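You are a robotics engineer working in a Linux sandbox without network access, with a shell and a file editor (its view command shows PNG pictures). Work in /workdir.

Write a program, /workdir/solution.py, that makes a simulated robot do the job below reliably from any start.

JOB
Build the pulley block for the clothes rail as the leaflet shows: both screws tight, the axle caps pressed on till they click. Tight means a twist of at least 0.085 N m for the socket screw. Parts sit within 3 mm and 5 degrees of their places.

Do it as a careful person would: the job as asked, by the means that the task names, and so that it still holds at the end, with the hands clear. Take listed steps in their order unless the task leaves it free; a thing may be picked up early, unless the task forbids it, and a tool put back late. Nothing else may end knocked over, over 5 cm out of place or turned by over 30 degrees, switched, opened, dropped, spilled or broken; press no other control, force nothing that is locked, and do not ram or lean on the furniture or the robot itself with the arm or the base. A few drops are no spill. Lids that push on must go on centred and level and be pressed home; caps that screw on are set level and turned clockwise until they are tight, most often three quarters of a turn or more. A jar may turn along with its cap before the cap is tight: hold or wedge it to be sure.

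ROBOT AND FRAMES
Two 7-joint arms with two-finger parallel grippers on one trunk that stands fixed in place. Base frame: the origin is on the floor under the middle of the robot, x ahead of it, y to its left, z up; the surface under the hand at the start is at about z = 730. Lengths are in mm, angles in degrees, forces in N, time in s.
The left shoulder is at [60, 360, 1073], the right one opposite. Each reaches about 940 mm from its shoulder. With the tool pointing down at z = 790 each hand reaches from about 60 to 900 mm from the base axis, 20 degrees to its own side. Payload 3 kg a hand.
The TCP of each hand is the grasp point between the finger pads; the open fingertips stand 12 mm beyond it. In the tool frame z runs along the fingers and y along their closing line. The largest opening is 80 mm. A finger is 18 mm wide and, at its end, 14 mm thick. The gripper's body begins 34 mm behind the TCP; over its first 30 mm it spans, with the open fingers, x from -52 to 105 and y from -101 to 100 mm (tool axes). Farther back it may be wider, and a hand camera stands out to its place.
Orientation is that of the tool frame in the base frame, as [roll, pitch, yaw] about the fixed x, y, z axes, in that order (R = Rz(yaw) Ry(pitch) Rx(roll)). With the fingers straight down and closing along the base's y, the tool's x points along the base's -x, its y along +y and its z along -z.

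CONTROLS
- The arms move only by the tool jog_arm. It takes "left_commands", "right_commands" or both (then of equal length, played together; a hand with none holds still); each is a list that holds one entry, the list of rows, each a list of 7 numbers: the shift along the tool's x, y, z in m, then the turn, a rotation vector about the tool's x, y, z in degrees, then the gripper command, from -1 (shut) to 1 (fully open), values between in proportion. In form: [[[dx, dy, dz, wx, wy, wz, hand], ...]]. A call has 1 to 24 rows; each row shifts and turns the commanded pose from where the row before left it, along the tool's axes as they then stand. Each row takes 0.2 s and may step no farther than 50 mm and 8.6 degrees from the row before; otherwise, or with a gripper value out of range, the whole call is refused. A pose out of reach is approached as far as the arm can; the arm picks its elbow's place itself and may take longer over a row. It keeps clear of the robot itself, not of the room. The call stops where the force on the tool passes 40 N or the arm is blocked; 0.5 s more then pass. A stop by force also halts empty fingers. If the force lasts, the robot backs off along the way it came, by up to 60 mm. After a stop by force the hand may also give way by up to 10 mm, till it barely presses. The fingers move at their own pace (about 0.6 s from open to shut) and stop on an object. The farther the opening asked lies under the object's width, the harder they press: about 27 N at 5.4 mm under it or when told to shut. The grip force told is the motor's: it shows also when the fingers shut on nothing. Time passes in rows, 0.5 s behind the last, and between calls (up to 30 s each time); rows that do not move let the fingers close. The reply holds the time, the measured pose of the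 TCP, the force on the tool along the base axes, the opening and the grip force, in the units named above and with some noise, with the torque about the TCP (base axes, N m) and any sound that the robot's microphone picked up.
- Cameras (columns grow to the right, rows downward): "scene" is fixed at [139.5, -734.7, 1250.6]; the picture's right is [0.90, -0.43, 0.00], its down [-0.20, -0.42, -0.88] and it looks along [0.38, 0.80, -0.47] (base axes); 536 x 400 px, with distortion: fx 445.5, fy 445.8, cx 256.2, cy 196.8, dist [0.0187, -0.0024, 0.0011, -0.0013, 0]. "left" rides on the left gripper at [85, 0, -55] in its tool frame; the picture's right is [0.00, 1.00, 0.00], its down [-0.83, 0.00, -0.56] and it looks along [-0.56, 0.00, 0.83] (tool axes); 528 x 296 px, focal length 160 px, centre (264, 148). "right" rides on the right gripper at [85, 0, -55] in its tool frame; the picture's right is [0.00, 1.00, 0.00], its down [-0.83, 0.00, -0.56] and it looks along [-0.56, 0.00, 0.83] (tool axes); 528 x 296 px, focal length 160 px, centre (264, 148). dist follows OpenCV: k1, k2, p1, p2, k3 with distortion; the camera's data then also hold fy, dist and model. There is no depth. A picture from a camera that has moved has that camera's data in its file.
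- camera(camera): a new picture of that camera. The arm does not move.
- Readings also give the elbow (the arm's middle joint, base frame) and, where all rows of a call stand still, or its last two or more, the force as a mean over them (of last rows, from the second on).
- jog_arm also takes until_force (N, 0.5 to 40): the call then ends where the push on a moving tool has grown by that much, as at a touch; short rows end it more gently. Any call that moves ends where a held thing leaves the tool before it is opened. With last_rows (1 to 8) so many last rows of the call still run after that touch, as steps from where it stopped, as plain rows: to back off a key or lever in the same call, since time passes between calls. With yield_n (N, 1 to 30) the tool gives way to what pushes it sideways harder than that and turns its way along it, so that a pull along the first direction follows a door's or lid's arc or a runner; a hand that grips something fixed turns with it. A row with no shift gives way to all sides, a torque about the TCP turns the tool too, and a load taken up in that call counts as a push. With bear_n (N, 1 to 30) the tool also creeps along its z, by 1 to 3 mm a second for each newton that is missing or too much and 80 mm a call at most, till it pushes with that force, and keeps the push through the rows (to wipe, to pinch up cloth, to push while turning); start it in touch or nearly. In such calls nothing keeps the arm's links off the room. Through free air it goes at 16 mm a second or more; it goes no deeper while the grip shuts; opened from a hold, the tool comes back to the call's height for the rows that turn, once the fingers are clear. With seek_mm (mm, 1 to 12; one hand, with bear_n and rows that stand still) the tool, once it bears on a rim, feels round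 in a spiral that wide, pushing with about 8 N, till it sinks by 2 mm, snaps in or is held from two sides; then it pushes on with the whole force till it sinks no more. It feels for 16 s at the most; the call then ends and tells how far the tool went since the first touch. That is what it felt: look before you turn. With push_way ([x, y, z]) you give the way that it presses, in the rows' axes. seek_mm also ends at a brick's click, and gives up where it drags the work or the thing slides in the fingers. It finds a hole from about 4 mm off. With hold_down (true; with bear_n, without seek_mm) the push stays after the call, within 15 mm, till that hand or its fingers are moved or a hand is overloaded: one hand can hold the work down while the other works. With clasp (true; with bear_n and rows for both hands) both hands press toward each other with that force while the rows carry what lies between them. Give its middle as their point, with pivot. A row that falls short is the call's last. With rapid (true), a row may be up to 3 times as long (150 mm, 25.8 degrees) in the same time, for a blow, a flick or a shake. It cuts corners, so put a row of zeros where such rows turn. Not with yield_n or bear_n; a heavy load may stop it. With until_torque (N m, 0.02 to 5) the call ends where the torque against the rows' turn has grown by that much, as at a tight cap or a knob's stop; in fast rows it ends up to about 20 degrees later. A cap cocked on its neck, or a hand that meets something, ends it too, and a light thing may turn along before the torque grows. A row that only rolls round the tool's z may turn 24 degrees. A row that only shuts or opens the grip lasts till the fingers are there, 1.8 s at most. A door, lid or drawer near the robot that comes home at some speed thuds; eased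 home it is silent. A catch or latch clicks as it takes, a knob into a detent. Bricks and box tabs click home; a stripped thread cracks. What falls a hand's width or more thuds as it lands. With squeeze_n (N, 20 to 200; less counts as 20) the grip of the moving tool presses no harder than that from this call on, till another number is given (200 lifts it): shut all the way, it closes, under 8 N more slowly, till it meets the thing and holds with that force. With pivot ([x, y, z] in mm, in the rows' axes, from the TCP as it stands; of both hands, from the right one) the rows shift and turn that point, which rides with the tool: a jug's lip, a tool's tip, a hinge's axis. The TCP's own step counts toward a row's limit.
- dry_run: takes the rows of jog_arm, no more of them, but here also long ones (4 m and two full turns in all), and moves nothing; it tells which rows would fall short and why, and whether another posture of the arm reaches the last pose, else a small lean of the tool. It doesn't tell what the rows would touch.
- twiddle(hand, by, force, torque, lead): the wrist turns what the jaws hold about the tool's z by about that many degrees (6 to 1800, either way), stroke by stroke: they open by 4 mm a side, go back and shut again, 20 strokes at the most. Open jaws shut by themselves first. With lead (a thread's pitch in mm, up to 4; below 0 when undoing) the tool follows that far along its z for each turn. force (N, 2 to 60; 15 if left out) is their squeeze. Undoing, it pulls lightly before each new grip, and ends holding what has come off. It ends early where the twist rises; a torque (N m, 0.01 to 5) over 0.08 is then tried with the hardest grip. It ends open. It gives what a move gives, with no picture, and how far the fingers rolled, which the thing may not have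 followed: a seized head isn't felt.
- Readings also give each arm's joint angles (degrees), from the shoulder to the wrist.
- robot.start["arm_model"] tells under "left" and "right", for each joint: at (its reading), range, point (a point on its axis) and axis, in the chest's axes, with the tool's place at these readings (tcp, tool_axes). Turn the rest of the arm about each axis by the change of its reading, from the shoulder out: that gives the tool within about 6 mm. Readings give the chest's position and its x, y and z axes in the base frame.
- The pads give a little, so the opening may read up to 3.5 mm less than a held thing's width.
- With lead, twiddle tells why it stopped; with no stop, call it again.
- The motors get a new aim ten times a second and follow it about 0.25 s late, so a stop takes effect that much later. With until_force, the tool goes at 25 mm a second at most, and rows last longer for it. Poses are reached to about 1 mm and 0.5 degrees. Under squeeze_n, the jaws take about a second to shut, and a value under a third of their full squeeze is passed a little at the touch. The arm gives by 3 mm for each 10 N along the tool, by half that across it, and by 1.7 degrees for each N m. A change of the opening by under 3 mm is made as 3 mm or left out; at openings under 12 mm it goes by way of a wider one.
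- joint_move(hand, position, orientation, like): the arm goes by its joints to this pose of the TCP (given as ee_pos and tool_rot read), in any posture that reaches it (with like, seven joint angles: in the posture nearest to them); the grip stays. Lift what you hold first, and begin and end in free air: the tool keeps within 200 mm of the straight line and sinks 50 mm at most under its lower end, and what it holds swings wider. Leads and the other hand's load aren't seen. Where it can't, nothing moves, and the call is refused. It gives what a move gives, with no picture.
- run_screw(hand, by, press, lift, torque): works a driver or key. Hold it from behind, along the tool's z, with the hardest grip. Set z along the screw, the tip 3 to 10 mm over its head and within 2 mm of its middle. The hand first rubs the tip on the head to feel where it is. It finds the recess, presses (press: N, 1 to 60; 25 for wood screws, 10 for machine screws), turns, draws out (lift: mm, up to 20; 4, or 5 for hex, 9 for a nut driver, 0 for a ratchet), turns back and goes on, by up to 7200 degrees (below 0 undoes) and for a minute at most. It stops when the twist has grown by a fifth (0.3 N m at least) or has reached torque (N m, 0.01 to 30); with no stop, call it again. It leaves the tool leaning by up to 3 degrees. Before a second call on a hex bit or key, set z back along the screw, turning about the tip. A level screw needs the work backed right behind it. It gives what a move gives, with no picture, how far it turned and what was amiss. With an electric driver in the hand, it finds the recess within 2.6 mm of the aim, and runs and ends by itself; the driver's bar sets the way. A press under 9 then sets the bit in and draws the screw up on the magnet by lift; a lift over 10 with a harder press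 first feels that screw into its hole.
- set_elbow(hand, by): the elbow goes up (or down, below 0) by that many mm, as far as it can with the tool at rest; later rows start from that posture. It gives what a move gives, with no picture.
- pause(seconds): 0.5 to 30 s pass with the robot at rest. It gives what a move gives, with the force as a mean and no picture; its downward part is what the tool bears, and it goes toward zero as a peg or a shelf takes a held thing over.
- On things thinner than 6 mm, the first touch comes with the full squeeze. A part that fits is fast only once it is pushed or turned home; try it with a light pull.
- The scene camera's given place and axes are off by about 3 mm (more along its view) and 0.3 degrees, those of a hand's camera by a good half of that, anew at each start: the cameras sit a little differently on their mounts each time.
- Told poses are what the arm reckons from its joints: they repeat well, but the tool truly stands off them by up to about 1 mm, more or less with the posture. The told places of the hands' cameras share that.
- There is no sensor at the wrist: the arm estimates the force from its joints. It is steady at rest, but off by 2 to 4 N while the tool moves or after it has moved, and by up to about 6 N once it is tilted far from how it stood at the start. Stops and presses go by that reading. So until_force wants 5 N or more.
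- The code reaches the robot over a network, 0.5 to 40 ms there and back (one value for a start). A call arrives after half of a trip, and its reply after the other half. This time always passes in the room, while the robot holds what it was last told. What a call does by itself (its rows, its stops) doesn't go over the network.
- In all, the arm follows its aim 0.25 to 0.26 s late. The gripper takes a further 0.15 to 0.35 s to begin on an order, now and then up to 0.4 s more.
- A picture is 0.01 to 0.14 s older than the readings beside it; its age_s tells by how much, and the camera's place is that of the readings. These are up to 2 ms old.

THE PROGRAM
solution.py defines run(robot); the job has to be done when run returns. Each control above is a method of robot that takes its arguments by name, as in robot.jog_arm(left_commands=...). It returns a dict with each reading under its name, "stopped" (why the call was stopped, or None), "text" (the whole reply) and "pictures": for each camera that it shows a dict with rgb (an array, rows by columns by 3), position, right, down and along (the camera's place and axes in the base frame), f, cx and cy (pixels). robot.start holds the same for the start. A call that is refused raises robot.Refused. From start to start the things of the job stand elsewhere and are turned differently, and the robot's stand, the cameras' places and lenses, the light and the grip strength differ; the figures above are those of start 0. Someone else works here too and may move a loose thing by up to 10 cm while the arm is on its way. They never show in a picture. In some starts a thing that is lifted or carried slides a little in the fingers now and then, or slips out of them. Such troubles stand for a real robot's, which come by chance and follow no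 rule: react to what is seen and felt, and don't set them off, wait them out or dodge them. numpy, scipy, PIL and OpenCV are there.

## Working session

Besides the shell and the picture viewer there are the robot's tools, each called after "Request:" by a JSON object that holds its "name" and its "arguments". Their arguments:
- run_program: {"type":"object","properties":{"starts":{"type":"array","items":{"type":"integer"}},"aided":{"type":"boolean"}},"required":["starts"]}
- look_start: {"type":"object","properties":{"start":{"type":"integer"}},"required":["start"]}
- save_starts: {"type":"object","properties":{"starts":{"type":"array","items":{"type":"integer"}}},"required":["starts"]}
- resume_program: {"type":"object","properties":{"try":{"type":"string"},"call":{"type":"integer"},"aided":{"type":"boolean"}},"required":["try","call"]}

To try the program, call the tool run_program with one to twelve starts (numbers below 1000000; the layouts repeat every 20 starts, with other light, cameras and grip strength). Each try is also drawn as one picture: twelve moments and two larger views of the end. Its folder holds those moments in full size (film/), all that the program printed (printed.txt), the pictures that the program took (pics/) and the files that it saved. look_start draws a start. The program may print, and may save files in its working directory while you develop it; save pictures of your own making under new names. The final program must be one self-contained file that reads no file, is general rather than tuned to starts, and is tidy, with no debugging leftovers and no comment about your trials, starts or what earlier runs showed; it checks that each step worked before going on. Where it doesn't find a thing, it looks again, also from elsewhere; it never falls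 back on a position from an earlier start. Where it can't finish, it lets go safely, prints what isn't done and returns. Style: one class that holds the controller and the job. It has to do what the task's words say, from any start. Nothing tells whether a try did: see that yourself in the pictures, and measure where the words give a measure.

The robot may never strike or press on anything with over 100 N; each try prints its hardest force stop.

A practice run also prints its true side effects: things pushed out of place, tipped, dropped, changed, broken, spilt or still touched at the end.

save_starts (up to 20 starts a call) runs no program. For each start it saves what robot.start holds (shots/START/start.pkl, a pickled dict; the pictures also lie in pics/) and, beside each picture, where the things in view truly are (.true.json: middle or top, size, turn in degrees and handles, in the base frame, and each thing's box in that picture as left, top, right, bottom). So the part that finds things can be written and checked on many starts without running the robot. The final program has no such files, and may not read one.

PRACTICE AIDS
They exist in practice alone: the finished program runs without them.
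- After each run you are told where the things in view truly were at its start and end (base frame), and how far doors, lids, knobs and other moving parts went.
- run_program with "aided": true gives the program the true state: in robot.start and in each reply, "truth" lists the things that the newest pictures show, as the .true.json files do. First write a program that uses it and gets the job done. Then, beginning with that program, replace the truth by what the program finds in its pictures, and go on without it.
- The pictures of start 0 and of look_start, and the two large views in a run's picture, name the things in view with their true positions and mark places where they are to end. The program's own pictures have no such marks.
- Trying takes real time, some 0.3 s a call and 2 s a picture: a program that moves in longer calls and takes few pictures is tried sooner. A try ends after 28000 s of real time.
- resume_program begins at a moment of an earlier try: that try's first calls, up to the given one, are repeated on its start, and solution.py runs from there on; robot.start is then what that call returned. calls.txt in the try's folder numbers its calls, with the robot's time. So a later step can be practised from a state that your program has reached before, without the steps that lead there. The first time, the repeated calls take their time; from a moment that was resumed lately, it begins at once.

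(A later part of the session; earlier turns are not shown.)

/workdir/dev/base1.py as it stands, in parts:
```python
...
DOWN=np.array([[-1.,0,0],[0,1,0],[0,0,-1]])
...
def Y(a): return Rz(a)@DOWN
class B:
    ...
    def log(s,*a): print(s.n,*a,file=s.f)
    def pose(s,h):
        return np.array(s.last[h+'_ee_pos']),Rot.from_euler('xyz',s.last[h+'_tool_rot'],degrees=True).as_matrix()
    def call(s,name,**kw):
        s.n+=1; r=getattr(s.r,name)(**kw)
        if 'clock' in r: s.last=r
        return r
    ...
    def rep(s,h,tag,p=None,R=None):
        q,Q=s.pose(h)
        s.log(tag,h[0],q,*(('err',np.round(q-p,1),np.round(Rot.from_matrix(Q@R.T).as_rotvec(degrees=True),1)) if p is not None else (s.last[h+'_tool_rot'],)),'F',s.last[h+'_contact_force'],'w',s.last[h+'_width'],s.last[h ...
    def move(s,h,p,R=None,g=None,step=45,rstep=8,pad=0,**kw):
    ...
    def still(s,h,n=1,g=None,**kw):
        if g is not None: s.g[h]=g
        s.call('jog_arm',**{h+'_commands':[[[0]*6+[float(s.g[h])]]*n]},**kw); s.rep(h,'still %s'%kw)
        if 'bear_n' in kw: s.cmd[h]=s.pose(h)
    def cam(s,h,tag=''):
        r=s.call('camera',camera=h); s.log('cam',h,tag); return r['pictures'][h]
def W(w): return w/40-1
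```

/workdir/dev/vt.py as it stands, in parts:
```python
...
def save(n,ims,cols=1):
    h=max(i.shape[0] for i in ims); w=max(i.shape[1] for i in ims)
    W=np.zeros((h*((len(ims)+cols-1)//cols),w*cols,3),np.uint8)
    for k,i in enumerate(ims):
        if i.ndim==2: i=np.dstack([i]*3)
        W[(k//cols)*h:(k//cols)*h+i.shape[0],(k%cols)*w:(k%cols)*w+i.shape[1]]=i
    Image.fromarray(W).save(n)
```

```bash
cd /workdir; grep -v cam runs/006*/log.txt | sed 's/; the commanded pose.*//; s/the force on the tool changed by as much as was asked/FORCE/' | cut -c1-330
```

```text
1 move l [481.4 326.1 835.5] err [-0.4 -0.4  0.5] [-0.2 -0.1  0.3] F [1.4, -1.5, -0.9] w 49.8 0.0 t 102.9 
2 move l [481.2 326.2 788.1] err [-0.6 -0.3  1.1] [ 0.1 -0.1  0.2] F [1.6, -0.7, -0.3] w 49.8 0.1 t 103.8 
4 move l [481.4 326.5 752.7] err [-0.4 -0.   0.7] [ 0.1 -0.1  0.2] F [2.5, -0.9, -0.2] w 49.8 0.0 t 105.0 
5 still {} l [481.3 326.7 752.6] [179.9, 0.0, 131.1] F [2.4, -0.9, -0.4] w 29.8 26.6 t 106.2 
6 move l [481.2 326.7 834.8] err [-0.6  0.2 -0.2] [ 0.  -0.   0.2] F [1.0, -1.5, -0.9] w 29.8 27.0 t 107.7 
8 move l [475.   70.4 835.4] err [ 0.  -0.6  0.4] [-0.  -0.2 -0.1] F [1.8, -0.6, -0.7] w 29.8 27.2 t 109.5 
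9 move l [474.3  70.  778.9] err [-0.7 -1.  -0.1] [-0.2 -0.1 -0.1] F [0.7, -0.6, -1.1] w 29.8 27.0 t 110.6 
11 move l [475.   69.9 772.4] err [ 0.  -1.1  3.4] [-0.2 -0.1 -0.1] F [1.0, -0.4, -0.1] w 29.8 27.1 t 112.2 stopped in row 4 (left hand): FORCE
12 still {} l [475.   69.9 772.4] [179.8, 0.2, 90.0] F [1.1, -0.4, 0.1] w 39.8 0.1 t 113.3 
13 move l [474.6  72.1 835.2] err [-0.4  1.1  0.2] [-0.  -0.1  0.1] F [1.7, -0.5, -0.1] w 39.8 0.1 t 114.7 
15 move l [ 398.1  429.  1001.6] err [-1.9 -1.   1.6] [-0.   0.1  0. ] F [1.2, -2.7, -1.0] w 39.8 0.0 t 117.7 
16 move r [ 362.2 -314.8  835.5] err [-1.8 -0.8  0.5] [-0.2  0.2 -0. ] F [-0.9, 0.6, 0.2] w 40.0 0.0 t 121.3 
17 move r [ 364.7 -313.5  785.8] err [ 0.7  0.5 -0.2] [ 0.6 -0.2  0.1] F [-0.7, 0.9, 0.0] w 40.0 0.1 t 122.3 
19 move r [ 364.9 -313.5  750.1] err [ 0.9  0.5 -0.9] [ 0.4 -0.2  0.1] F [-1.7, -0.4, -0.3] w 40.0 0.0 t 123.5 
20 still {} r [ 364.9 -313.5  750.2] [180.0, 0.2, -89.9] F [-1.7, -0.4, -0.2] w 19.2 26.9 t 124.6 
21 move r [ 364.1 -313.9  834.3] err [ 0.1  0.1 -0.7] [ 0.5 -0.1  0.1] F [0.5, -0.3, -0.1] w 19.2 26.8 t 126.1 
23 move r [475.6 -64.4 835.7] err [0.6 0.6 0.7] [ 0.2 -0.3 -0. ] F [-0.1, -0.1, 1.1] w 19.2 27.3 t 128.1 
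24 move r [475.9 -64.9 779.5] err [0.9 0.1 1.5] [ 0.3 -0.4 -0. ] F [0.3, 0.2, -0.8] w 19.2 27.2 t 129.2 
26 move r [475.9 -64.5 770.2] err [0.9 0.5 2.2] [ 0.2 -0.3  0.1] F [0.5, -0.2, 3.5] w 19.2 27.2 t 130.6 
27 still {} r [475.5 -64.9 769.1] [-179.7, 0.2, -89.9] F [0.9, 0.2, 0.2] w 30.0 0.1 t 131.7 
28 move r [475.3 -64.8 833.9] err [ 0.3  0.2 -1.1] [0. 0. 0.] F [0.1, 0.5, 0.3] w 30.0 0.0 t 133.1 
30 move r [5.740e+02 5.000e-01 8.334e+02] err [ 1.  -0.5 -1.6] [-0.2  0.2  0.1] F [0.6, -0.1, 1.4] w 71.6 0.0 t 134.2 
31 move r [573.3   0.9 795.9] err [ 0.3 -0.1 -0.1] [ 0.  -0.   0.1] F [-0.3, 1.5, 1.8] w 71.6 0.0 t 135.0 
33 move r [572.6   1.3 759.8] err [-0.4  0.3 -1.2] [-0.1 -0.   0.1] F [0.0, 1.3, 2.4] w 71.6 0.0 t 136.1 
34 still {} r [572.6   1.1 759.6] [-180.0, -0.1, -89.9] F [-0.1, 1.1, 1.8] w 51.6 26.8 t 137.8 
35 move r [5.738e+02 3.000e-01 8.330e+02] err [ 0.8 -0.7 -2. ] [-0.1  0.1  0.1] F [-0.5, -0.3, -0.7] w 51.6 26.8 t 139.1 
37 move r [474.2   1.3 835.6] err [-0.8  0.3  0.6] [-0.1 -0.   0.1] F [0.6, -0.3, -0.6] w 51.6 26.8 t 140.2 
38 move r [474.6   1.6 804.6] err [-0.4  0.6  0.6] [ 0.  -0.   0.1] F [0.2, 0.9, -1.4] w 51.6 26.8 t 141.2 
40 move r [474.5   1.9 779.5] err [-0.5  0.9  1.5] [-0.  -0.  -0.4] F [-0.2, 0.3, 3.6] w 51.6 27.3 t 143.6 
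41 still {} r [474.7   2.1 778.4] [-180.0, 0.0, -90.4] F [-0.5, 0.8, 0.4] w 61.6 0.1 t 144.7 
42 move r [474.1   1.8 834.9] err [-0.9  0.8 -0.1] [-0.  -0.  -0.4] F [-1.5, -0.1, -0.1] w 61.6 0.2 t 145.8 
44 move r [4.747e+02 8.000e-01 8.349e+02] err [-0.3  0.8 -0.1] [ 0.3 -0.  -0.3] F [-0.4, 0.5, -0.9] w 79.6 0.2 t 148.8 
46 move r [ 444.1 -164.   850.3] err [-0.9  1.   0.3] [ 0.1  0.1 -0.1] F [-1.3, 0.9, -0.9] w 29.6 0.1 t 150.3 
47 move r [ 444.1 -163.9  831. ] err [-0.9  1.1  0. ] [ 0.   0.1 -0.1] F [-0.5, 0.3, -1.8] w 29.6 0.0 t 151.1 
49 move r [ 444.1 -163.8  796.3] err [-0.9  1.2  0.3] [ 0.   0.1 -0.1] F [-0.2, -1.2, 0.9] w 29.6 0.0 t 152.3 
50 still {} r [ 444.2 -164.   796.3] [180.0, -0.1, 179.9] F [-0.1, -1.2, 0.9] w 8.4 26.8 t 153.4 
51 move r [ 444.4 -164.1  850.5] err [-0.6  0.9  0.5] [ 0.   0.1 -0.1] F [-0.3, 0.4, -0.7] w 8.4 26.5 t 154.6 
53 move r [474.9 -64.4 849.6] err [-0.1  0.6 -0.4] [-0.1  0.1 -0.1] F [-0.3, -1.0, -0.1] w 8.4 26.8 t 155.7 
54 move r [474.1 -64.1 837.5] err [-0.9  0.9  0.5] [ 0.   0.1 -0.1] F [-0.3, -0.2, 1.3] w 8.4 26.9 t 156.5 
56 move r [474.7 -65.7 799.4] err [-0.3 -0.7  2.4] [ 0.   0.1 -0.1] F [-1.0, -3.1, 1.7] w 8.4 27.0 t 160.0 stopped in row 14 (right hand): FORCE
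57 still {} r [474.2 -64.  799.2] [180.0, -0.1, 179.9] F [0.4, 0.6, 0.4] w 20.4 0.0 t 161.1 
58 move r [474.4 -63.8 849.9] err [-0.6  1.2 -0.1] [0. 0. 0.] F [0.4, 1.5, 0.6] w 20.4 0.0 t 162.3 
60 move r [ 494.9 -163.5  849.9] err [-0.1  1.5 -0.1] [ 0.2  0.1 -0.1] F [-0.3, 0.9, 0.2] w 30.4 0.0 t 163.4 
61 move r [ 494.4 -164.1  830.5] err [-0.6  0.9 -0.5] [ 0.   0.1 -0.1] F [-0.4, 0.8, 1.4] w 30.4 0.1 t 164.2 
63 move r [ 494.4 -163.4  796.1] err [-0.6  1.6  0.1] [ 0.   0.1 -0.1] F [0.0, 0.8, -0.1] w 30.4 0.1 t 165.3 
64 still {} r [ 494.6 -163.3  795.8] [180.0, -0.1, 179.9] F [0.0, 1.2, 0.1] w 8.4 27.0 t 166.5 
65 move r [ 494.5 -163.8  849.4] err [-0.5  1.2 -0.6] [ 0.1 -0.  -0.1] F [1.1, 1.5, -0.9] w 8.4 26.6 t 167.6 
67 move r [474.9  71.9 850.4] err [-0.1  0.9  0.4] [ 0.  -0.  -0.1] F [0.3, -0.5, 0.3] w 8.4 26.6 t 169.4 
68 move r [474.9  72.5 836.8] err [-0.1  1.5 -0.2] [ 0.1 -0.  -0.1] F [-0.5, 0.3, 0.1] w 8.4 27.0 t 170.1 
70 move r [475.1  70.8 799.1] err [ 0.1 -0.2  2.1] [ 0.1  0.1 -0.1] F [-2.3, -3.9, 1.2] w 8.4 27.0 t 173.6 stopped in row 14 (right hand): FORCE
71 still {} r [475.1  70.8 799.2] [179.9, 0.0, 179.9] F [0.0, -0.2, 0.4] w 20.4 0.0 t 175.2 
72 move r [474.5  72.7 849.9] err [-0.5  1.7 -0.1] [-0.  -0.1  0. ] F [0.6, 0.2, -0.6] w 20.4 0.0 t 176.3 
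```

```bash
cd /workdir; tail -2 runs/006*/calls.txt; cat dev/base1.py > solution.py; cat >> solution.py <<'EOF'
def run(robot):
    b=B(robot)
    h='right'
    b.move(h,[474,72,930],DOWN,g=W(60))
    b.move(h,[500,-255,930],DOWN); b.cam(h)
    b.move(h,[540,-255,910],DOWN); b.cam(h)
    b.cmd[h]=b.pose(h)
    b.move(h,[540,-255,859],step=20); b.cam(h)
    b.still(h,g=-1); b.still(h,2,squeeze_n=200)
    b.move(h,[540,-255,930],step=20); b.cam(h); b.cam('scene')
    for y in (-65,71):
        b.move(h,[475.5,y,930],DOWN)
        b.cmd[h]=b.pose(h)
        b.move(h,[475.5,y,913],DOWN); b.cam(h)
        for k in range(4):
            b.call('run_screw',hand=h,by=3600,press=10,lift=5,torque=0.2); b.rep(h,'screw'); b.log({k:v for k,v in b.last.items() if not k.startswith(('left_','right_','chest','text','truth'))})
            b.cam(h)
            if b.last['stopped']: break
        b.cmd[h]=b.pose(h)
        b.move(h,b.pose(h)[0]+[0,0,25],step=10)
    b.cam('scene')
EOF
```

```text
171 176.3 s camera
172 176.4 s camera
```

Request:
{"name": "resume_program", "arguments": {"try": "006_start0", "call": 172, "aided": true}}

```text
start 0: the program ran to its end; ended at 452 s after 31 calls; force stops 0; side effects: pulley driver is still touched; picture: runs/007_start0/film.png
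truly, at the start (base frame, mm): upper cheek middle [573.0, 1.0, 758.0], turned -90.0 degrees; axle middle [395.0, 165.0, 769.0], turned -90.0 degrees; flanged bush middle [277.0, 128.0, 751.0], turned 54.0 degrees; large sheave middle [606.0, 285.0, 749.0], turned -171.0 degrees; axle middle [450.0, 165.0, 769.0], turned -90.0 degrees; flanged bush middle [376.0, -12.0, 751.0], turned 100.0 degrees; small sheave middle [585.0, 192.0, 749.0], turned 137.0 degrees; hanging eye middle [471.0, 339.0, 741.0], turned -49.0 degrees; spacer middle [364.0, -314.0, 741.0], turned 142.0 degrees; axle cap middle [306.0, -115.0, 748.0], turned -177.0 degrees; socket screw middle [445.0, -165.0, 769.0], turned -90.0 degrees; axle cap middle [483.0, -209.0, 748.0], turned 33.0 degrees; socket screw middle [495.0, -165.0, 769.0], turned -90.0 degrees; hex screwdriver middle [540.0, -255.0, 815.0], turned -90.0 degrees; lower cheek middle [475.0, 1.0, 748.0], turned -90.0 degrees; pulley board middle [445.0, 0.0, 760.0], turned -90.0 degrees
truly, at the end (base frame, mm): upper cheek middle [475.0, 1.0, 778.0], turned -91.0 degrees; axle middle [475.0, -26.0, 769.0], turned -93.0 degrees; flanged bush middle [475.0, 24.0, 763.0], turned 53.0 degrees; large sheave middle [475.0, 24.0, 763.0], turned 99.0 degrees; axle middle [475.0, 24.0, 769.0], turned -95.0 degrees; flanged bush middle [475.0, -26.0, 763.0], turned 100.0 degrees; small sheave middle [475.0, -26.0, 763.0], turned 52.0 degrees; hanging eye middle [472.0, 202.0, 753.0], turned -71.0 degrees; spacer middle [474.0, -66.0, 761.0], turned 132.0 degrees; axle cap middle [306.0, -115.0, 748.0], turned -177.0 degrees; socket screw middle [474.0, -66.0, 767.0], turned 118.0 degrees; axle cap middle [483.0, -209.0, 748.0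], turned 33.0 degrees; socket screw middle [476.0, 70.0, 772.0], turned 124.0 degrees; hex screwdriver middle [476.0, 71.0, 889.0], turned 25.0 degrees; lower cheek middle [475.0, 1.0, 748.0], turned -91.0 degrees; pulley board middle [445.0, 0.0, 760.0], turned -90.0 degrees
```

```bash
cd /workdir; grep -v cam runs/007*/log.txt | sed 's/; the commanded pose.*//; s/the force on the tool changed by as much as was asked/FORCE/' | cut -c1-700
```

```text
1 move r [473.6  71.7 929.4] err [-0.4 -0.3 -0.6] [-0.  -0.1 -0.2] F [-0.4, 0.1, -0.8] w 60.4 0.1 t 177.1 
2 move r [ 500.3 -255.4  929.7] err [ 0.3 -0.4 -0.3] [ 0.4 -0.1  0.2] F [-0.4, 2.3, 0.0] w 60.4 0.1 t 179.2 
4 move r [ 540.3 -256.8  910.1] err [ 0.3 -1.8  0.1] [ 0.3  0.1 -0. ] F [-0.6, 0.5, 1.0] w 60.4 0.1 t 180.0 
6 move r [ 540.2 -254.1  858. ] err [ 0.2  0.9 -1. ] [-0.1 -0.2 -0. ] F [-0.5, -0.2, 0.8] w 60.4 0.1 t 181.2 
8 still {} r [ 539.6 -254.1  857.9] [179.8, 0.1, 180.0] F [-0.3, -0.1, 0.2] w 27.6 27.4 t 183.0 
9 still {'squeeze_n': 200} r [ 539.6 -254.1  857.9] [179.8, 0.1, 180.0] F [-0.5, -0.2, 0.0] w 27.6 26.9 t 184.0 
10 move r [ 539.6 -253.6  928.7] err [-0.4  1.4 -1.3] [-0.1 -0.2  0.1] F [-1.6, 1.3, -1.1] w 27.6 26.6 t 185.3 
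13 move r [474.7 -64.  927.9] err [-0.8  1.  -2.1] [ 0.  -0.1  0.3] F [0.7, 0.0, -0.8] w 27.6 26.9 t 186.9 
14 move r [476.  -65.4 912.9] err [ 0.5 -0.4 -0.1] [-0.4  0.1 -0.2] F [0.6, -0.4, -0.3] w 27.6 26.8 t 187.6 
16 screw r [472.9 -68.5 911.9] [179.7, 0.7, 124.0] F [-0.5, 0.2, 0.4] w 27.6 26.7 t 256.8 turned: 534.0
16 {'stopped': None, 'clock': 256.8, 'turned': 534.0, 'pictures': {}}
18 screw r [472.9 -66.6 908.3] [-179.5, 0.0, 139.4] F [-0.1, -0.5, -1.0] w 27.6 27.0 t 309.1 turned: 971.0
18 {'stopped': None, 'clock': 309.1, 'turned': 971.0, 'pictures': {}}
20 screw r [475.1 -69.4 907.3] [-179.4, 0.5, 155.4] F [1.3, 0.2, -1.7] w 27.6 27.1 t 360.3 turned: 971.0
20 {'stopped': None, 'clock': 360.3, 'turned': 971.0, 'pictures': {}}
22 screw r [476.2 -69.4 907.6] [-178.9, 0.7, 163.0] F [0.1, 0.8, -0.7] w 27.6 27.5 t 384.9 turned: 425.0 | stopped: it turns freely and follows no thread
22 {'stopped': 'it turns freely and follows no thread', 'clock': 384.9, 'turned': 425.0, 'pictures': {}}
24 move r [476.3 -69.7 931.9] err [ 0.1 -0.3 -0.7] [-0.1  0.  -0. ] F [-0.7, 1.0, -0.3] w 27.6 27.2 t 386.0 
25 move r [474.8  72.  929.3] err [-0.7  1.  -0.7] [-0.4 -0.1 -0. ] F [-0.7, 0.9, -1.6] w 27.6 27.0 t 387.4 
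26 move r [475.4  70.7 913. ] err [-0.1 -0.3  0. ] [ 0.4  0.2 -0. ] F [-0.2, 0.2, -0.8] w 27.6 26.8 t 388.1 
28 screw r [476.   70.6 906.1] [-179.6, 1.0, -65.7] F [-0.1, -0.1, 1.4] w 27.6 27.3 t 450.8 turned: 0.0 | stopped: the bit has found no recess
28 {'stopped': 'the bit has found no recess', 'clock': 450.8, 'turned': 0.0, 'pictures': {}}
30 move r [475.5  70.1 931.5] err [-0.5 -0.5  0.4] [0. 0. 0.] F [1.0, 1.2, 0.1] w 27.6 26.9 t 452.0 
```

View /workdir/runs/007_start0/film.png

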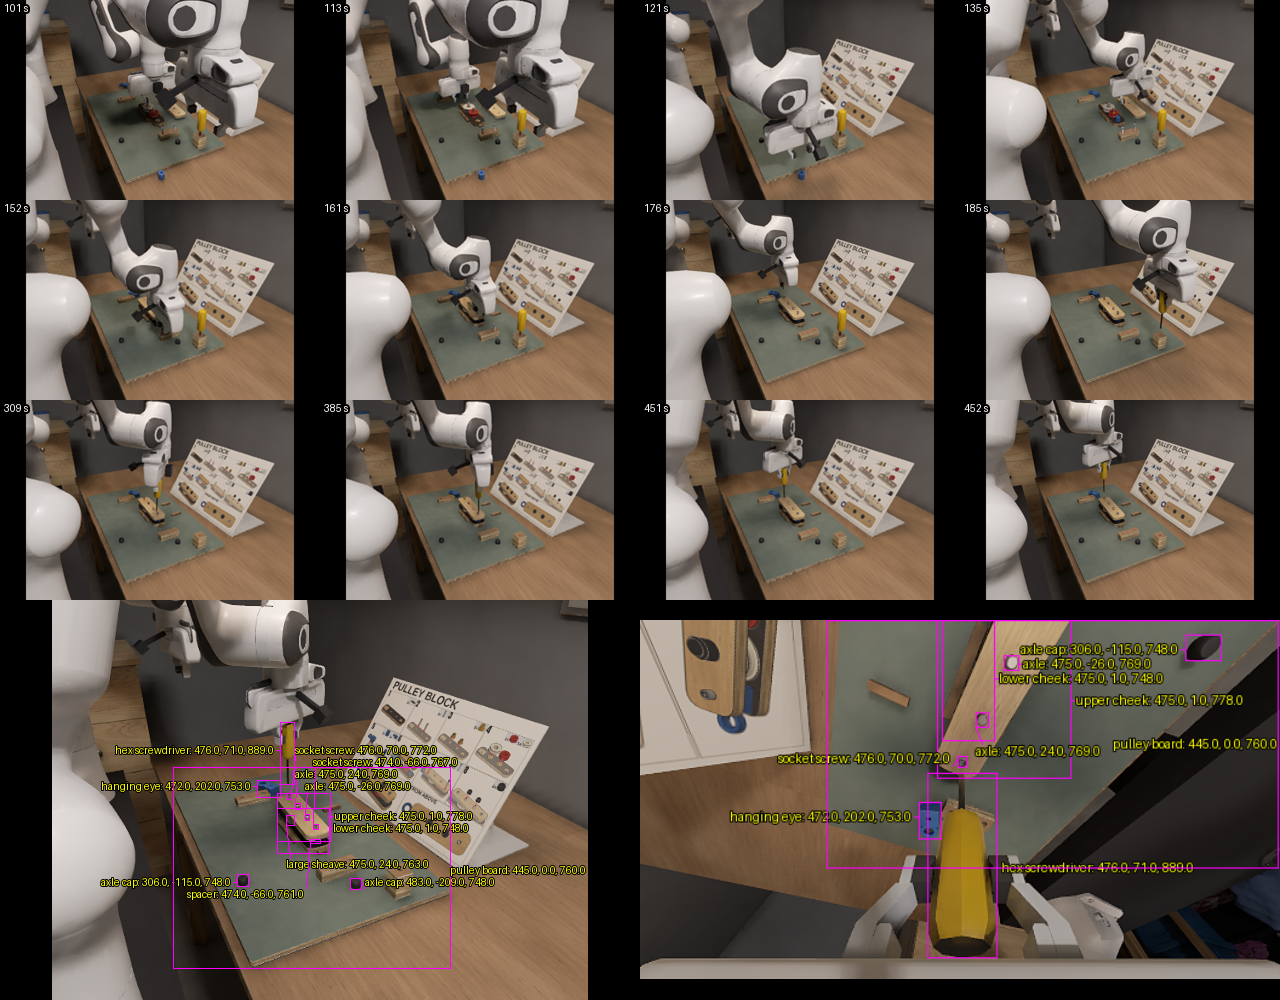

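```bash
cd /workdir; ls runs/007_start0/pics/*.png | tr '\n' ' '; tail -32 runs/007*/calls.txt | tr '\n' ';'
```

```text
runs/007_start0/pics/201_scene.png runs/007_start0/pics/204_right.png runs/007_start0/pics/206_right.png runs/007_start0/pics/208_right.png runs/007_start0/pics/212_right.png runs/007_start0/pics/213_scene.png runs/007_start0/pics/216_right.png runs/007_start0/pics/219_right.png runs/007_start0/pics/222_right.png runs/007_start0/pics/225_right.png runs/007_start0/pics/228_right.png runs/007_start0/pics/232_right.png runs/007_start0/pics/235_right.png runs/007_start0/pics/237_scene.png 172 176.1 s camera;173 177.1 s jog_arm;174 179.2 s jog_arm;175 179.2 s camera;176 180.0 s jog_arm;177 180.0 s camera;178 181.2 s jog_arm;179 181.2 s camera;180 183.0 s jog_arm;181 184.0 s jog_arm;182 185.3 s jog_arm;183 185.3 s camera;184 185.3 s camera;185 186.9 s jog_arm;186 187.6 s jog_arm;187 187.7 s camera;188 256.8 s run_screw;189 256.8 s camera;190 309.1 s run_screw;191 309.2 s camera;192 360.3 s run_screw;193 360.4 s camera;194 384.9 s run_screw;195 384.9 s camera;196 386.0 s jog_arm;197 387.4 s jog_arm;198 388.1 s jog_arm;199 388.1 s camera;200 450.8 s run_screw;201 450.8 s camera;202 452.0 s jog_arm;203 452.0 s camera;
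```

```bash
cd /workdir; ls runs/007_start0/film runs/006_start0/film runs/006_start0/pics | grep -v json| tr '\n' ' '; python3 -c "
import sys,glob; sys.path.insert(0,'dev')
from vt import *
fs=sorted(glob.glob('runs/007_start0/film/*'))[:4]+sorted(glob.glob('runs/006_start0/film/*'))[:4]
print(fs)
ims=[cv2.resize(np.array(Image.open(f).convert('RGB'))[150:290,150:330],None,fx=2.5,fy=2.5,interpolation=cv2.INTER_CUBIC) for f in fs]
save('a.png',ims,4)
"; diff <(head -172 runs/006*/calls.txt) <(head -172 runs/007*/calls.txt) | head -20; diff <(head -98 runs/005*/calls.txt) <(head -98 runs/006*/calls.txt) | head
```

```text
runs/006_start0/film: 00_0s.png 01_18s.png 02_28s.png 03_45s.png 04_61s.png 05_73s.png 06_90s.png 07_101s.png 08_121s.png 09_144s.png 10_160s.png 11_176s.png  runs/006_start0/pics: 116_scene.png 119_left.png 124_left.png 127_left.png 132_left.png 137_right.png 141_right.png 145_right.png 149_right.png 153_right.png 157_right.png 160_right.png 165_right.png 167_right.png 171_right.png 175_right.png 178_right.png 183_right.png 186_right.png 190_right.png 194_right.png 198_right.png 199_scene.png  runs/007_start0/film: 00_101s.png 01_113s.png 02_121s.png 03_135s.png 04_152s.png 05_161s.png 06_176s.png 07_185s.png 08_309s.png 09_385s.png 10_451s.png 11_452s.png ['runs/007_start0/film/00_101s.png', 'runs/007_start0/film/01_113s.png', 'runs/007_start0/film/02_121s.png', 'runs/007_start0/film/03_135s.png', 'runs/006_start0/film/00_0s.png', 'runs/006_start0/film/01_18s.png', 'runs/006_start0/film/02_28s.png', 'runs/006_start0/film/03_45s.png']
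106,134c106,134
< 106 109.5 s jog_arm
< 107 110.6 s jog_arm
< 108 110.6 s camera
< 109 112.2 s jog_arm
< 110 113.3 s jog_arm
< 111 114.7 s jog_arm
< 112 114.7 s camera
< 113 117.7 s jog_arm
< 114 121.3 s jog_arm
< 115 122.3 s jog_arm
< 116 122.3 s camera
< 117 123.5 s jog_arm
< 118 124.6 s jog_arm
< 119 126.1 s jog_arm
< 120 126.2 s camera
< 121 128.1 s jog_arm
< 122 129.2 s jog_arm
< 123 129.3 s camera
< 124 130.6 s jog_arm
```

View /workdir/a.png

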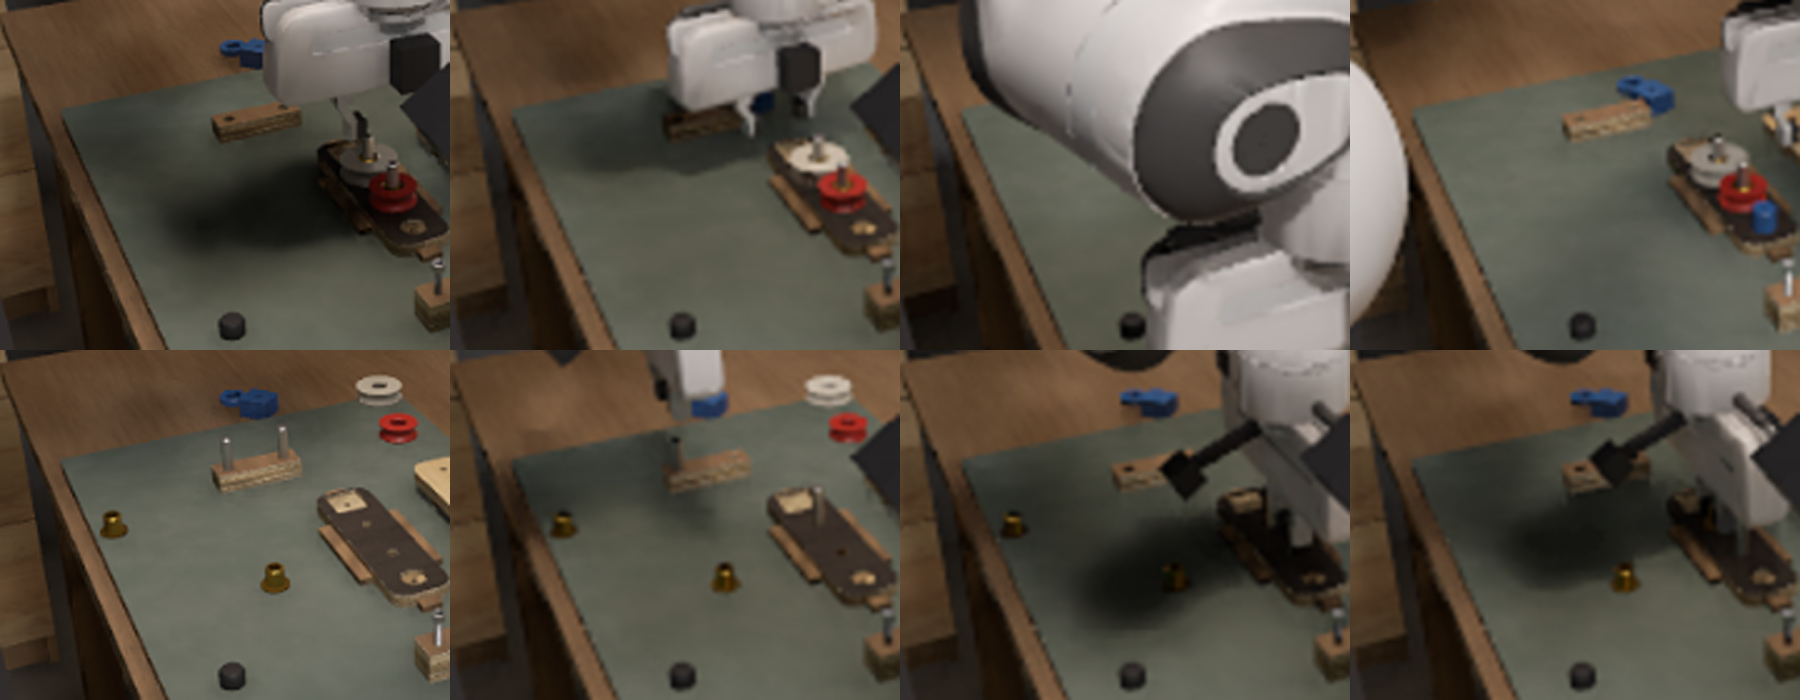

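```bash
cd /workdir
cat dev/base1.py > solution.py; cat >> solution.py <<'EOF'
def run(robot):
    b=B(robot)
    h='right'
    def tr():
        b.cam(h)
        r=b.call('pause',seconds=0.5)
        b.log([t for t in r['truth']['things'] if t['name']=='socket screw'] if isinstance(r['truth'],dict) else [t for t in r['truth'] if t['name']=='socket screw'])
    b.move(h,[475.5,-65,850],DOWN,g=W(22))
    b.cmd[h]=b.pose(h)
    b.move(h,[475.5,-65,801.7],DOWN); tr()
    for k in range(3):
        b.call('twiddle',hand=h,by=1080,force=15,lead=1); b.rep(h,'twiddle'); b.log(b.last[h+'_moment']); tr()
        if b.last['stopped'] or b.pose(h)[0][2]<797.5: break
    b.cmd[h]=b.pose(h)
    b.move(h,[475.5,-65,797],Y(60),g=W(22))
    b.still(h,g=-1); b.log(b.last[h+'_moment'])
    for k in range(10):
        b.move(h,b.cmd[h][0],Y(60-10*(k+1)),rstep=5,pad=2); b.log(b.last[h+'_moment'])
    tr()
    b.still(h,g=W(22)); b.log(b.last[h+'_moment']); tr()
EOF
```

```text
(no output)
```

Request:
{"name": "resume_program", "arguments": {"try": "006_start0", "call": 172, "aided": true}}

```text
start 0: the program ran to its end; ended at 390 s after 30 calls; force stops 0; side effects: none; picture: runs/008_start0/film.png
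truly, at the start (base frame, mm): upper cheek middle [573.0, 1.0, 758.0], turned -90.0 degrees; axle middle [395.0, 165.0, 769.0], turned -90.0 degrees; flanged bush middle [277.0, 128.0, 751.0], turned 54.0 degrees; large sheave middle [606.0, 285.0, 749.0], turned -171.0 degrees; axle middle [450.0, 165.0, 769.0], turned -90.0 degrees; flanged bush middle [376.0, -12.0, 751.0], turned 100.0 degrees; small sheave middle [585.0, 192.0, 749.0], turned 137.0 degrees; hanging eye middle [471.0, 339.0, 741.0], turned -49.0 degrees; spacer middle [364.0, -314.0, 741.0], turned 142.0 degrees; axle cap middle [306.0, -115.0, 748.0], turned -177.0 degrees; socket screw middle [445.0, -165.0, 769.0], turned -90.0 degrees; axle cap middle [483.0, -209.0, 748.0], turned 33.0 degrees; socket screw middle [495.0, -165.0, 769.0], turned -90.0 degrees; hex screwdriver middle [540.0, -255.0, 815.0], turned -90.0 degrees; lower cheek middle [475.0, 1.0, 748.0], turned -90.0 degrees; pulley board middle [445.0, 0.0, 760.0], turned -90.0 degrees
truly, at the end (base frame, mm): upper cheek middle [475.0, 1.0, 778.0], turned -91.0 degrees; axle middle [475.0, -25.0, 769.0], turned -93.0 degrees; large sheave middle [475.0, 25.0, 763.0], turned 99.0 degrees; axle middle [475.0, 25.0, 769.0], turned -94.0 degrees; small sheave middle [474.0, -25.0, 763.0], turned 52.0 degrees; hanging eye middle [472.0, 202.0, 753.0], turned -71.0 degrees; spacer middle [474.0, -65.0, 761.0], turned 132.0 degrees; axle cap middle [306.0, -115.0, 748.0], turned -177.0 degrees; socket screw middle [474.0, -65.0, 767.0], turned 105.0 degrees; axle cap middle [483.0, -209.0, 748.0], turned 33.0 degrees; socket screw middle [476.0, 71.0, 772.0], turned -91.0 degrees; lower cheek middle [475.0, 2.0, 748.0],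 turned -91.0 degrees; pulley board middle [445.0, 0.0, 760.0], turned -90.0 degrees; hex screwdriver middle [540.0, -255.0, 815.0], turned -90.0 degrees; pulley leaflet middle [768.0, -39.0, 863.0], turned -86.0 degrees
```

```bash
cd /workdir; grep -v cam runs/008*/log.txt | sed 's/; the commanded pose.*//; s/the force on the tool changed by as much as was asked/FORCE/; s/.name.: .socket screw.,//g; s/.size.: [^]]*],//g' | cut -c1-400
```

```text
1 move r [475.5 -65.7 849.6] err [ 0.  -0.7 -0.4] [ 0.2 -0.1 -0.1] F [0.3, 0.0, 0.7] w 20.4 0.1 t 177.5 
2 move r [476.  -65.  801.4] err [ 0.5  0.  -0.3] [-0.1  0.1  0.3] F [0.7, 0.3, 0.2] w 20.4 0.1 t 178.4 
4 [{ 'centre': [475.0, -65.0, 772.0],  'yaw': -90.0, 'tilt': 0, 'foot_top_z': [749.0, 795.0]}, { 'centre': [475.0, 71.0, 772.0],  'yaw': -90.0, 'tilt': 0, 'foot_top_z': [749.0, 795.0]}]
5 twiddle r [474.6 -66.2 799.7] [-179.6, 0.0, 68.9] F [-0.6, -0.7, 0.8] w 15.6 0.1 t 240.6 fingers rolled: 1010.0 | strokes: 7
5 [0.06, -0.11, 0.09]
7 [{ 'centre': [474.0, -66.0, 769.0],  'yaw': -20.0, 'tilt': 0, 'foot_top_z': [746.0, 792.0]}, { 'centre': [475.0, 70.0, 772.0],  'yaw': -91.0, 'tilt': 0, 'foot_top_z': [749.0, 795.0]}]
8 twiddle r [475.  -66.4 798.9] [-179.3, 0.0, 77.7] F [0.9, 0.4, 0.6] w 16.0 0.0 t 301.4 fingers rolled: 890.0 | strokes: 6
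8 [-0.1, 0.05, 0.02]
10 [{ 'centre': [474.0, -66.0, 767.0],  'yaw': 168.0, 'tilt': 0, 'foot_top_z': [744.0, 790.0]}, { 'centre': [475.0, 70.0, 772.0],  'yaw': -91.0, 'tilt': 0, 'foot_top_z': [749.0, 795.0]}]
11 twiddle r [474.5 -66.7 799.8] [-179.6, -0.8, 136.0] F [0.0, 1.0, 0.5] w 14.6 0.1 t 366.7 fingers rolled: 544.0 | strokes: 8
11 [-0.02, -0.09, 0.05]
13 [{ 'centre': [474.0, -66.0, 767.0],  'yaw': 105.0, 'tilt': 0, 'foot_top_z': [744.0, 790.0]}, { 'centre': [476.0, 70.0, 772.0],  'yaw': -91.0, 'tilt': 0, 'foot_top_z': [749.0, 795.0]}]
14 move r [475.4 -65.5 796.9] err [-0.1 -0.5 -0.1] [-0.1 -0.2  0.1] F [0.0, 0.6, -0.4] w 21.6 0.1 t 370.9 
15 still {} r [475.3 -65.2 797. ] [-179.9, 0.0, -119.9] F [-1.1, 1.7, -0.8] w 8.6 26.8 t 372.0 
15 [0.05, -0.06, 0.09]
16 move r [475.4 -65.4 797. ] err [-0.1 -0.4  0. ] [-0.1 -0.1  0.1] F [-0.2, 1.1, 0.3] w 8.8 26.9 t 373.4 
16 [-0.09, -0.16, 0.05]
17 move r [475.7 -65.5 797. ] err [ 0.2 -0.5  0. ] [-0.1 -0.1  0. ] F [0.8, -0.1, -0.2] w 8.8 27.2 t 374.9 
17 [-0.02, -0.02, 0.0]
18 move r [475.9 -65.7 797. ] err [ 0.4 -0.7  0. ] [-0.1 -0.  -0.2] F [1.1, 0.1, 0.1] w 8.6 27.1 t 376.4 
18 [-0.01, -0.04, 0.05]
19 move r [476.  -65.3 797.1] err [ 0.5 -0.3  0.1] [-0.1 -0.1 -0.1] F [2.1, 0.4, -1.0] w 8.4 27.0 t 377.8 
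19 [-0.06, -0.19, 0.0]
20 move r [475.9 -65.3 797. ] err [ 0.4 -0.3  0. ] [-0.2 -0.1  0.1] F [-0.1, -1.8, 1.3] w 8.4 26.8 t 379.3 
20 [-0.07, 0.07, 0.01]
21 move r [475.9 -65.6 797. ] err [ 0.4 -0.6  0. ] [-0.2 -0.2 -0. ] F [3.1, -1.5, 0.9] w 8.6 27.0 t 380.6 
21 [0.02, 0.01, 0.17]
22 move r [475.9 -65.8 797. ] err [ 0.4 -0.8  0. ] [-0.4 -0.1 -0.1] F [0.1, -2.8, -0.2] w 8.8 26.6 t 382.0 
22 [-0.13, -0.09, 0.07]
23 move r [475.8 -66.1 796.9] err [ 0.3 -1.1 -0.1] [-0.3 -0.2 -0.2] F [1.3, -2.5, 0.3] w 8.8 26.9 t 383.5 
23 [-0.06, 0.02, 0.03]
24 move r [475.5 -66.1 796.9] err [ 0.  -1.1 -0.1] [-0.1 -0.3 -0.1] F [-1.5, -3.0, 1.1] w 8.8 26.8 t 384.8 
24 [-0.1, -0.12, 0.02]
25 move r [475.5 -66.3 796.9] err [ 0.  -1.3 -0.1] [-0.4 -0.  -0.2] F [-1.9, -2.8, 1.1] w 8.4 26.8 t 386.4 
25 [0.06, -0.18, 0.1]
27 [{ 'centre': [474.0, -65.0, 767.0],  'yaw': 105.0, 'tilt': 0, 'foot_top_z': [744.0, 790.0]}, { 'centre': [476.0, 71.0, 772.0],  'yaw': -91.0, 'tilt': 0, 'foot_top_z': [749.0, 795.0]}]
28 still {} r [475.7 -64.9 797.2] [179.8, 0.2, 139.8] F [-0.9, -0.1, 0.1] w 22.4 0.1 t 388.6 
28 [0.13, -0.24, -0.02]
30 [{ 'centre': [474.0, -65.0, 767.0],  'yaw': 105.0, 'tilt': 0, 'foot_top_z': [744.0, 790.0]}, { 'centre': [476.0, 71.0, 772.0],  'yaw': -91.0, 'tilt': 0, 'foot_top_z': [749.0, 795.0]}]
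```

```bash
cd /workdir; ls runs/008*/pics | head -5; cat dev/base1.py > solution.py; cat >> solution.py <<'EOF'
def run(robot):
    b=B(robot)
    h='right'
    def tr():
        r=b.last
        T=r['truth']['things'] if isinstance(r['truth'],dict) else r['truth']
        b.log('   M',b.last[h+'_moment'],[(t['centre'],t['yaw'],t['tilt']) for t in T if t['name'] in('socket screw','hex screwdriver') and t['centre'][1]<0])
    def rows(rs,**kw):
        b.call('jog_arm',right_commands=[[[float(v) for v in r] for r in rs]],**kw); b.rep(h,'rows'); tr(); b.cmd[h]=b.pose(h)
    b.move(h,[475,-65,850],Y(170),g=W(20))
    b.cmd[h]=b.pose(h)
    b.move(h,[475,-65,798],Y(170)); b.log(b.last['right_joint angles'])
    for k in range(9):
        rows([[0]*6+[-1]]+[[0,0,24/360/1000,0,0,24,-1]]*10+[[0]*6+[W(18)]]+[[0,0,-24/360/1000,0,0,-24,W(18)]]*10)
    b.cam(h); b.still(h); tr()
    b.move(h,[475,-65,930],Y(90),g=W(60))
    b.move(h,[540,-255,910],Y(0)); b.cmd[h]=b.pose(h)
    b.move(h,[540,-255,859],step=20)
    b.still(h,g=-1)
    b.move(h,[540,-255,930],step=20)
    b.move(h,[474.5,-65.5,930],Y(150)); b.cmd[h]=b.pose(h)
    b.move(h,[474.5,-65.5,908],Y(150)); b.cam(h)
    b.move(h,[474.5,-65.5,895],Y(150),step=2,until_force=5); tr()
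    for k in range(4):
        rows([[0,0,0,0,0,5,-1]]*3,bear_n=8)
    b.cam(h)
    for k in range(24):
        rows([[0,0,0,0,0,2.5,-1]]*2+[[0]*6+[-1]]*2)
        if k%2: b.cam(h)
        if b.last[h+'_moment'][2]>1: break
    b.cam(h); b.still(h); tr()
EOF
```

```text
202_scene.json
202_scene.png
205_right.json
205_right.png
209_right.json
```

Request:
{"name": "resume_program", "arguments": {"try": "006_start0", "call": 172, "aided": true}}

```text
start 0: the program ran to its end; ended at 289 s after 65 calls; force stops 0; side effects: pulley driver is still touched; picture: runs/009_start0/film.png
truly, at the start (base frame, mm): upper cheek middle [573.0, 1.0, 758.0], turned -90.0 degrees; axle middle [395.0, 165.0, 769.0], turned -90.0 degrees; flanged bush middle [277.0, 128.0, 751.0], turned 54.0 degrees; large sheave middle [606.0, 285.0, 749.0], turned -171.0 degrees; axle middle [450.0, 165.0, 769.0], turned -90.0 degrees; flanged bush middle [376.0, -12.0, 751.0], turned 100.0 degrees; small sheave middle [585.0, 192.0, 749.0], turned 137.0 degrees; hanging eye middle [471.0, 339.0, 741.0], turned -49.0 degrees; spacer middle [364.0, -314.0, 741.0], turned 142.0 degrees; axle cap middle [306.0, -115.0, 748.0], turned -177.0 degrees; socket screw middle [445.0, -165.0, 769.0], turned -90.0 degrees; axle cap middle [483.0, -209.0, 748.0], turned 33.0 degrees; socket screw middle [495.0, -165.0, 769.0], turned -90.0 degrees; hex screwdriver middle [540.0, -255.0, 815.0], turned -90.0 degrees; lower cheek middle [475.0, 1.0, 748.0], turned -90.0 degrees; pulley board middle [445.0, 0.0, 760.0], turned -90.0 degrees
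truly, at the end (base frame, mm): upper cheek middle [475.0, 2.0, 778.0], turned -91.0 degrees; axle middle [475.0, -25.0, 769.0], turned -93.0 degrees; large sheave middle [475.0, 25.0, 763.0], turned 98.0 degrees; axle middle [475.0, 25.0, 769.0], turned -94.0 degrees; hanging eye middle [472.0, 202.0, 753.0], turned -71.0 degrees; spacer middle [474.0, -65.0, 761.0], turned 132.0 degrees; axle cap middle [306.0, -115.0, 748.0], turned -177.0 degrees; socket screw middle [474.0, -65.0, 767.0], turned 55.0 degrees; axle cap middle [483.0, -209.0, 748.0], turned 33.0 degrees; socket screw middle [476.0, 70.0, 772.0], turned -91.0 degrees; hex screwdriver middle [475.0, -66.0, 855.0], turned -13.0 degrees; lower cheek middle [475.0, 1.0, 748.0], turned -91.0 degrees; pulley board middle [445.0, 0.0, 760.0], turned -90.0 degrees; pulley leaflet middle [768.0, -39.0, 863.0], turned -86.0 degrees
```

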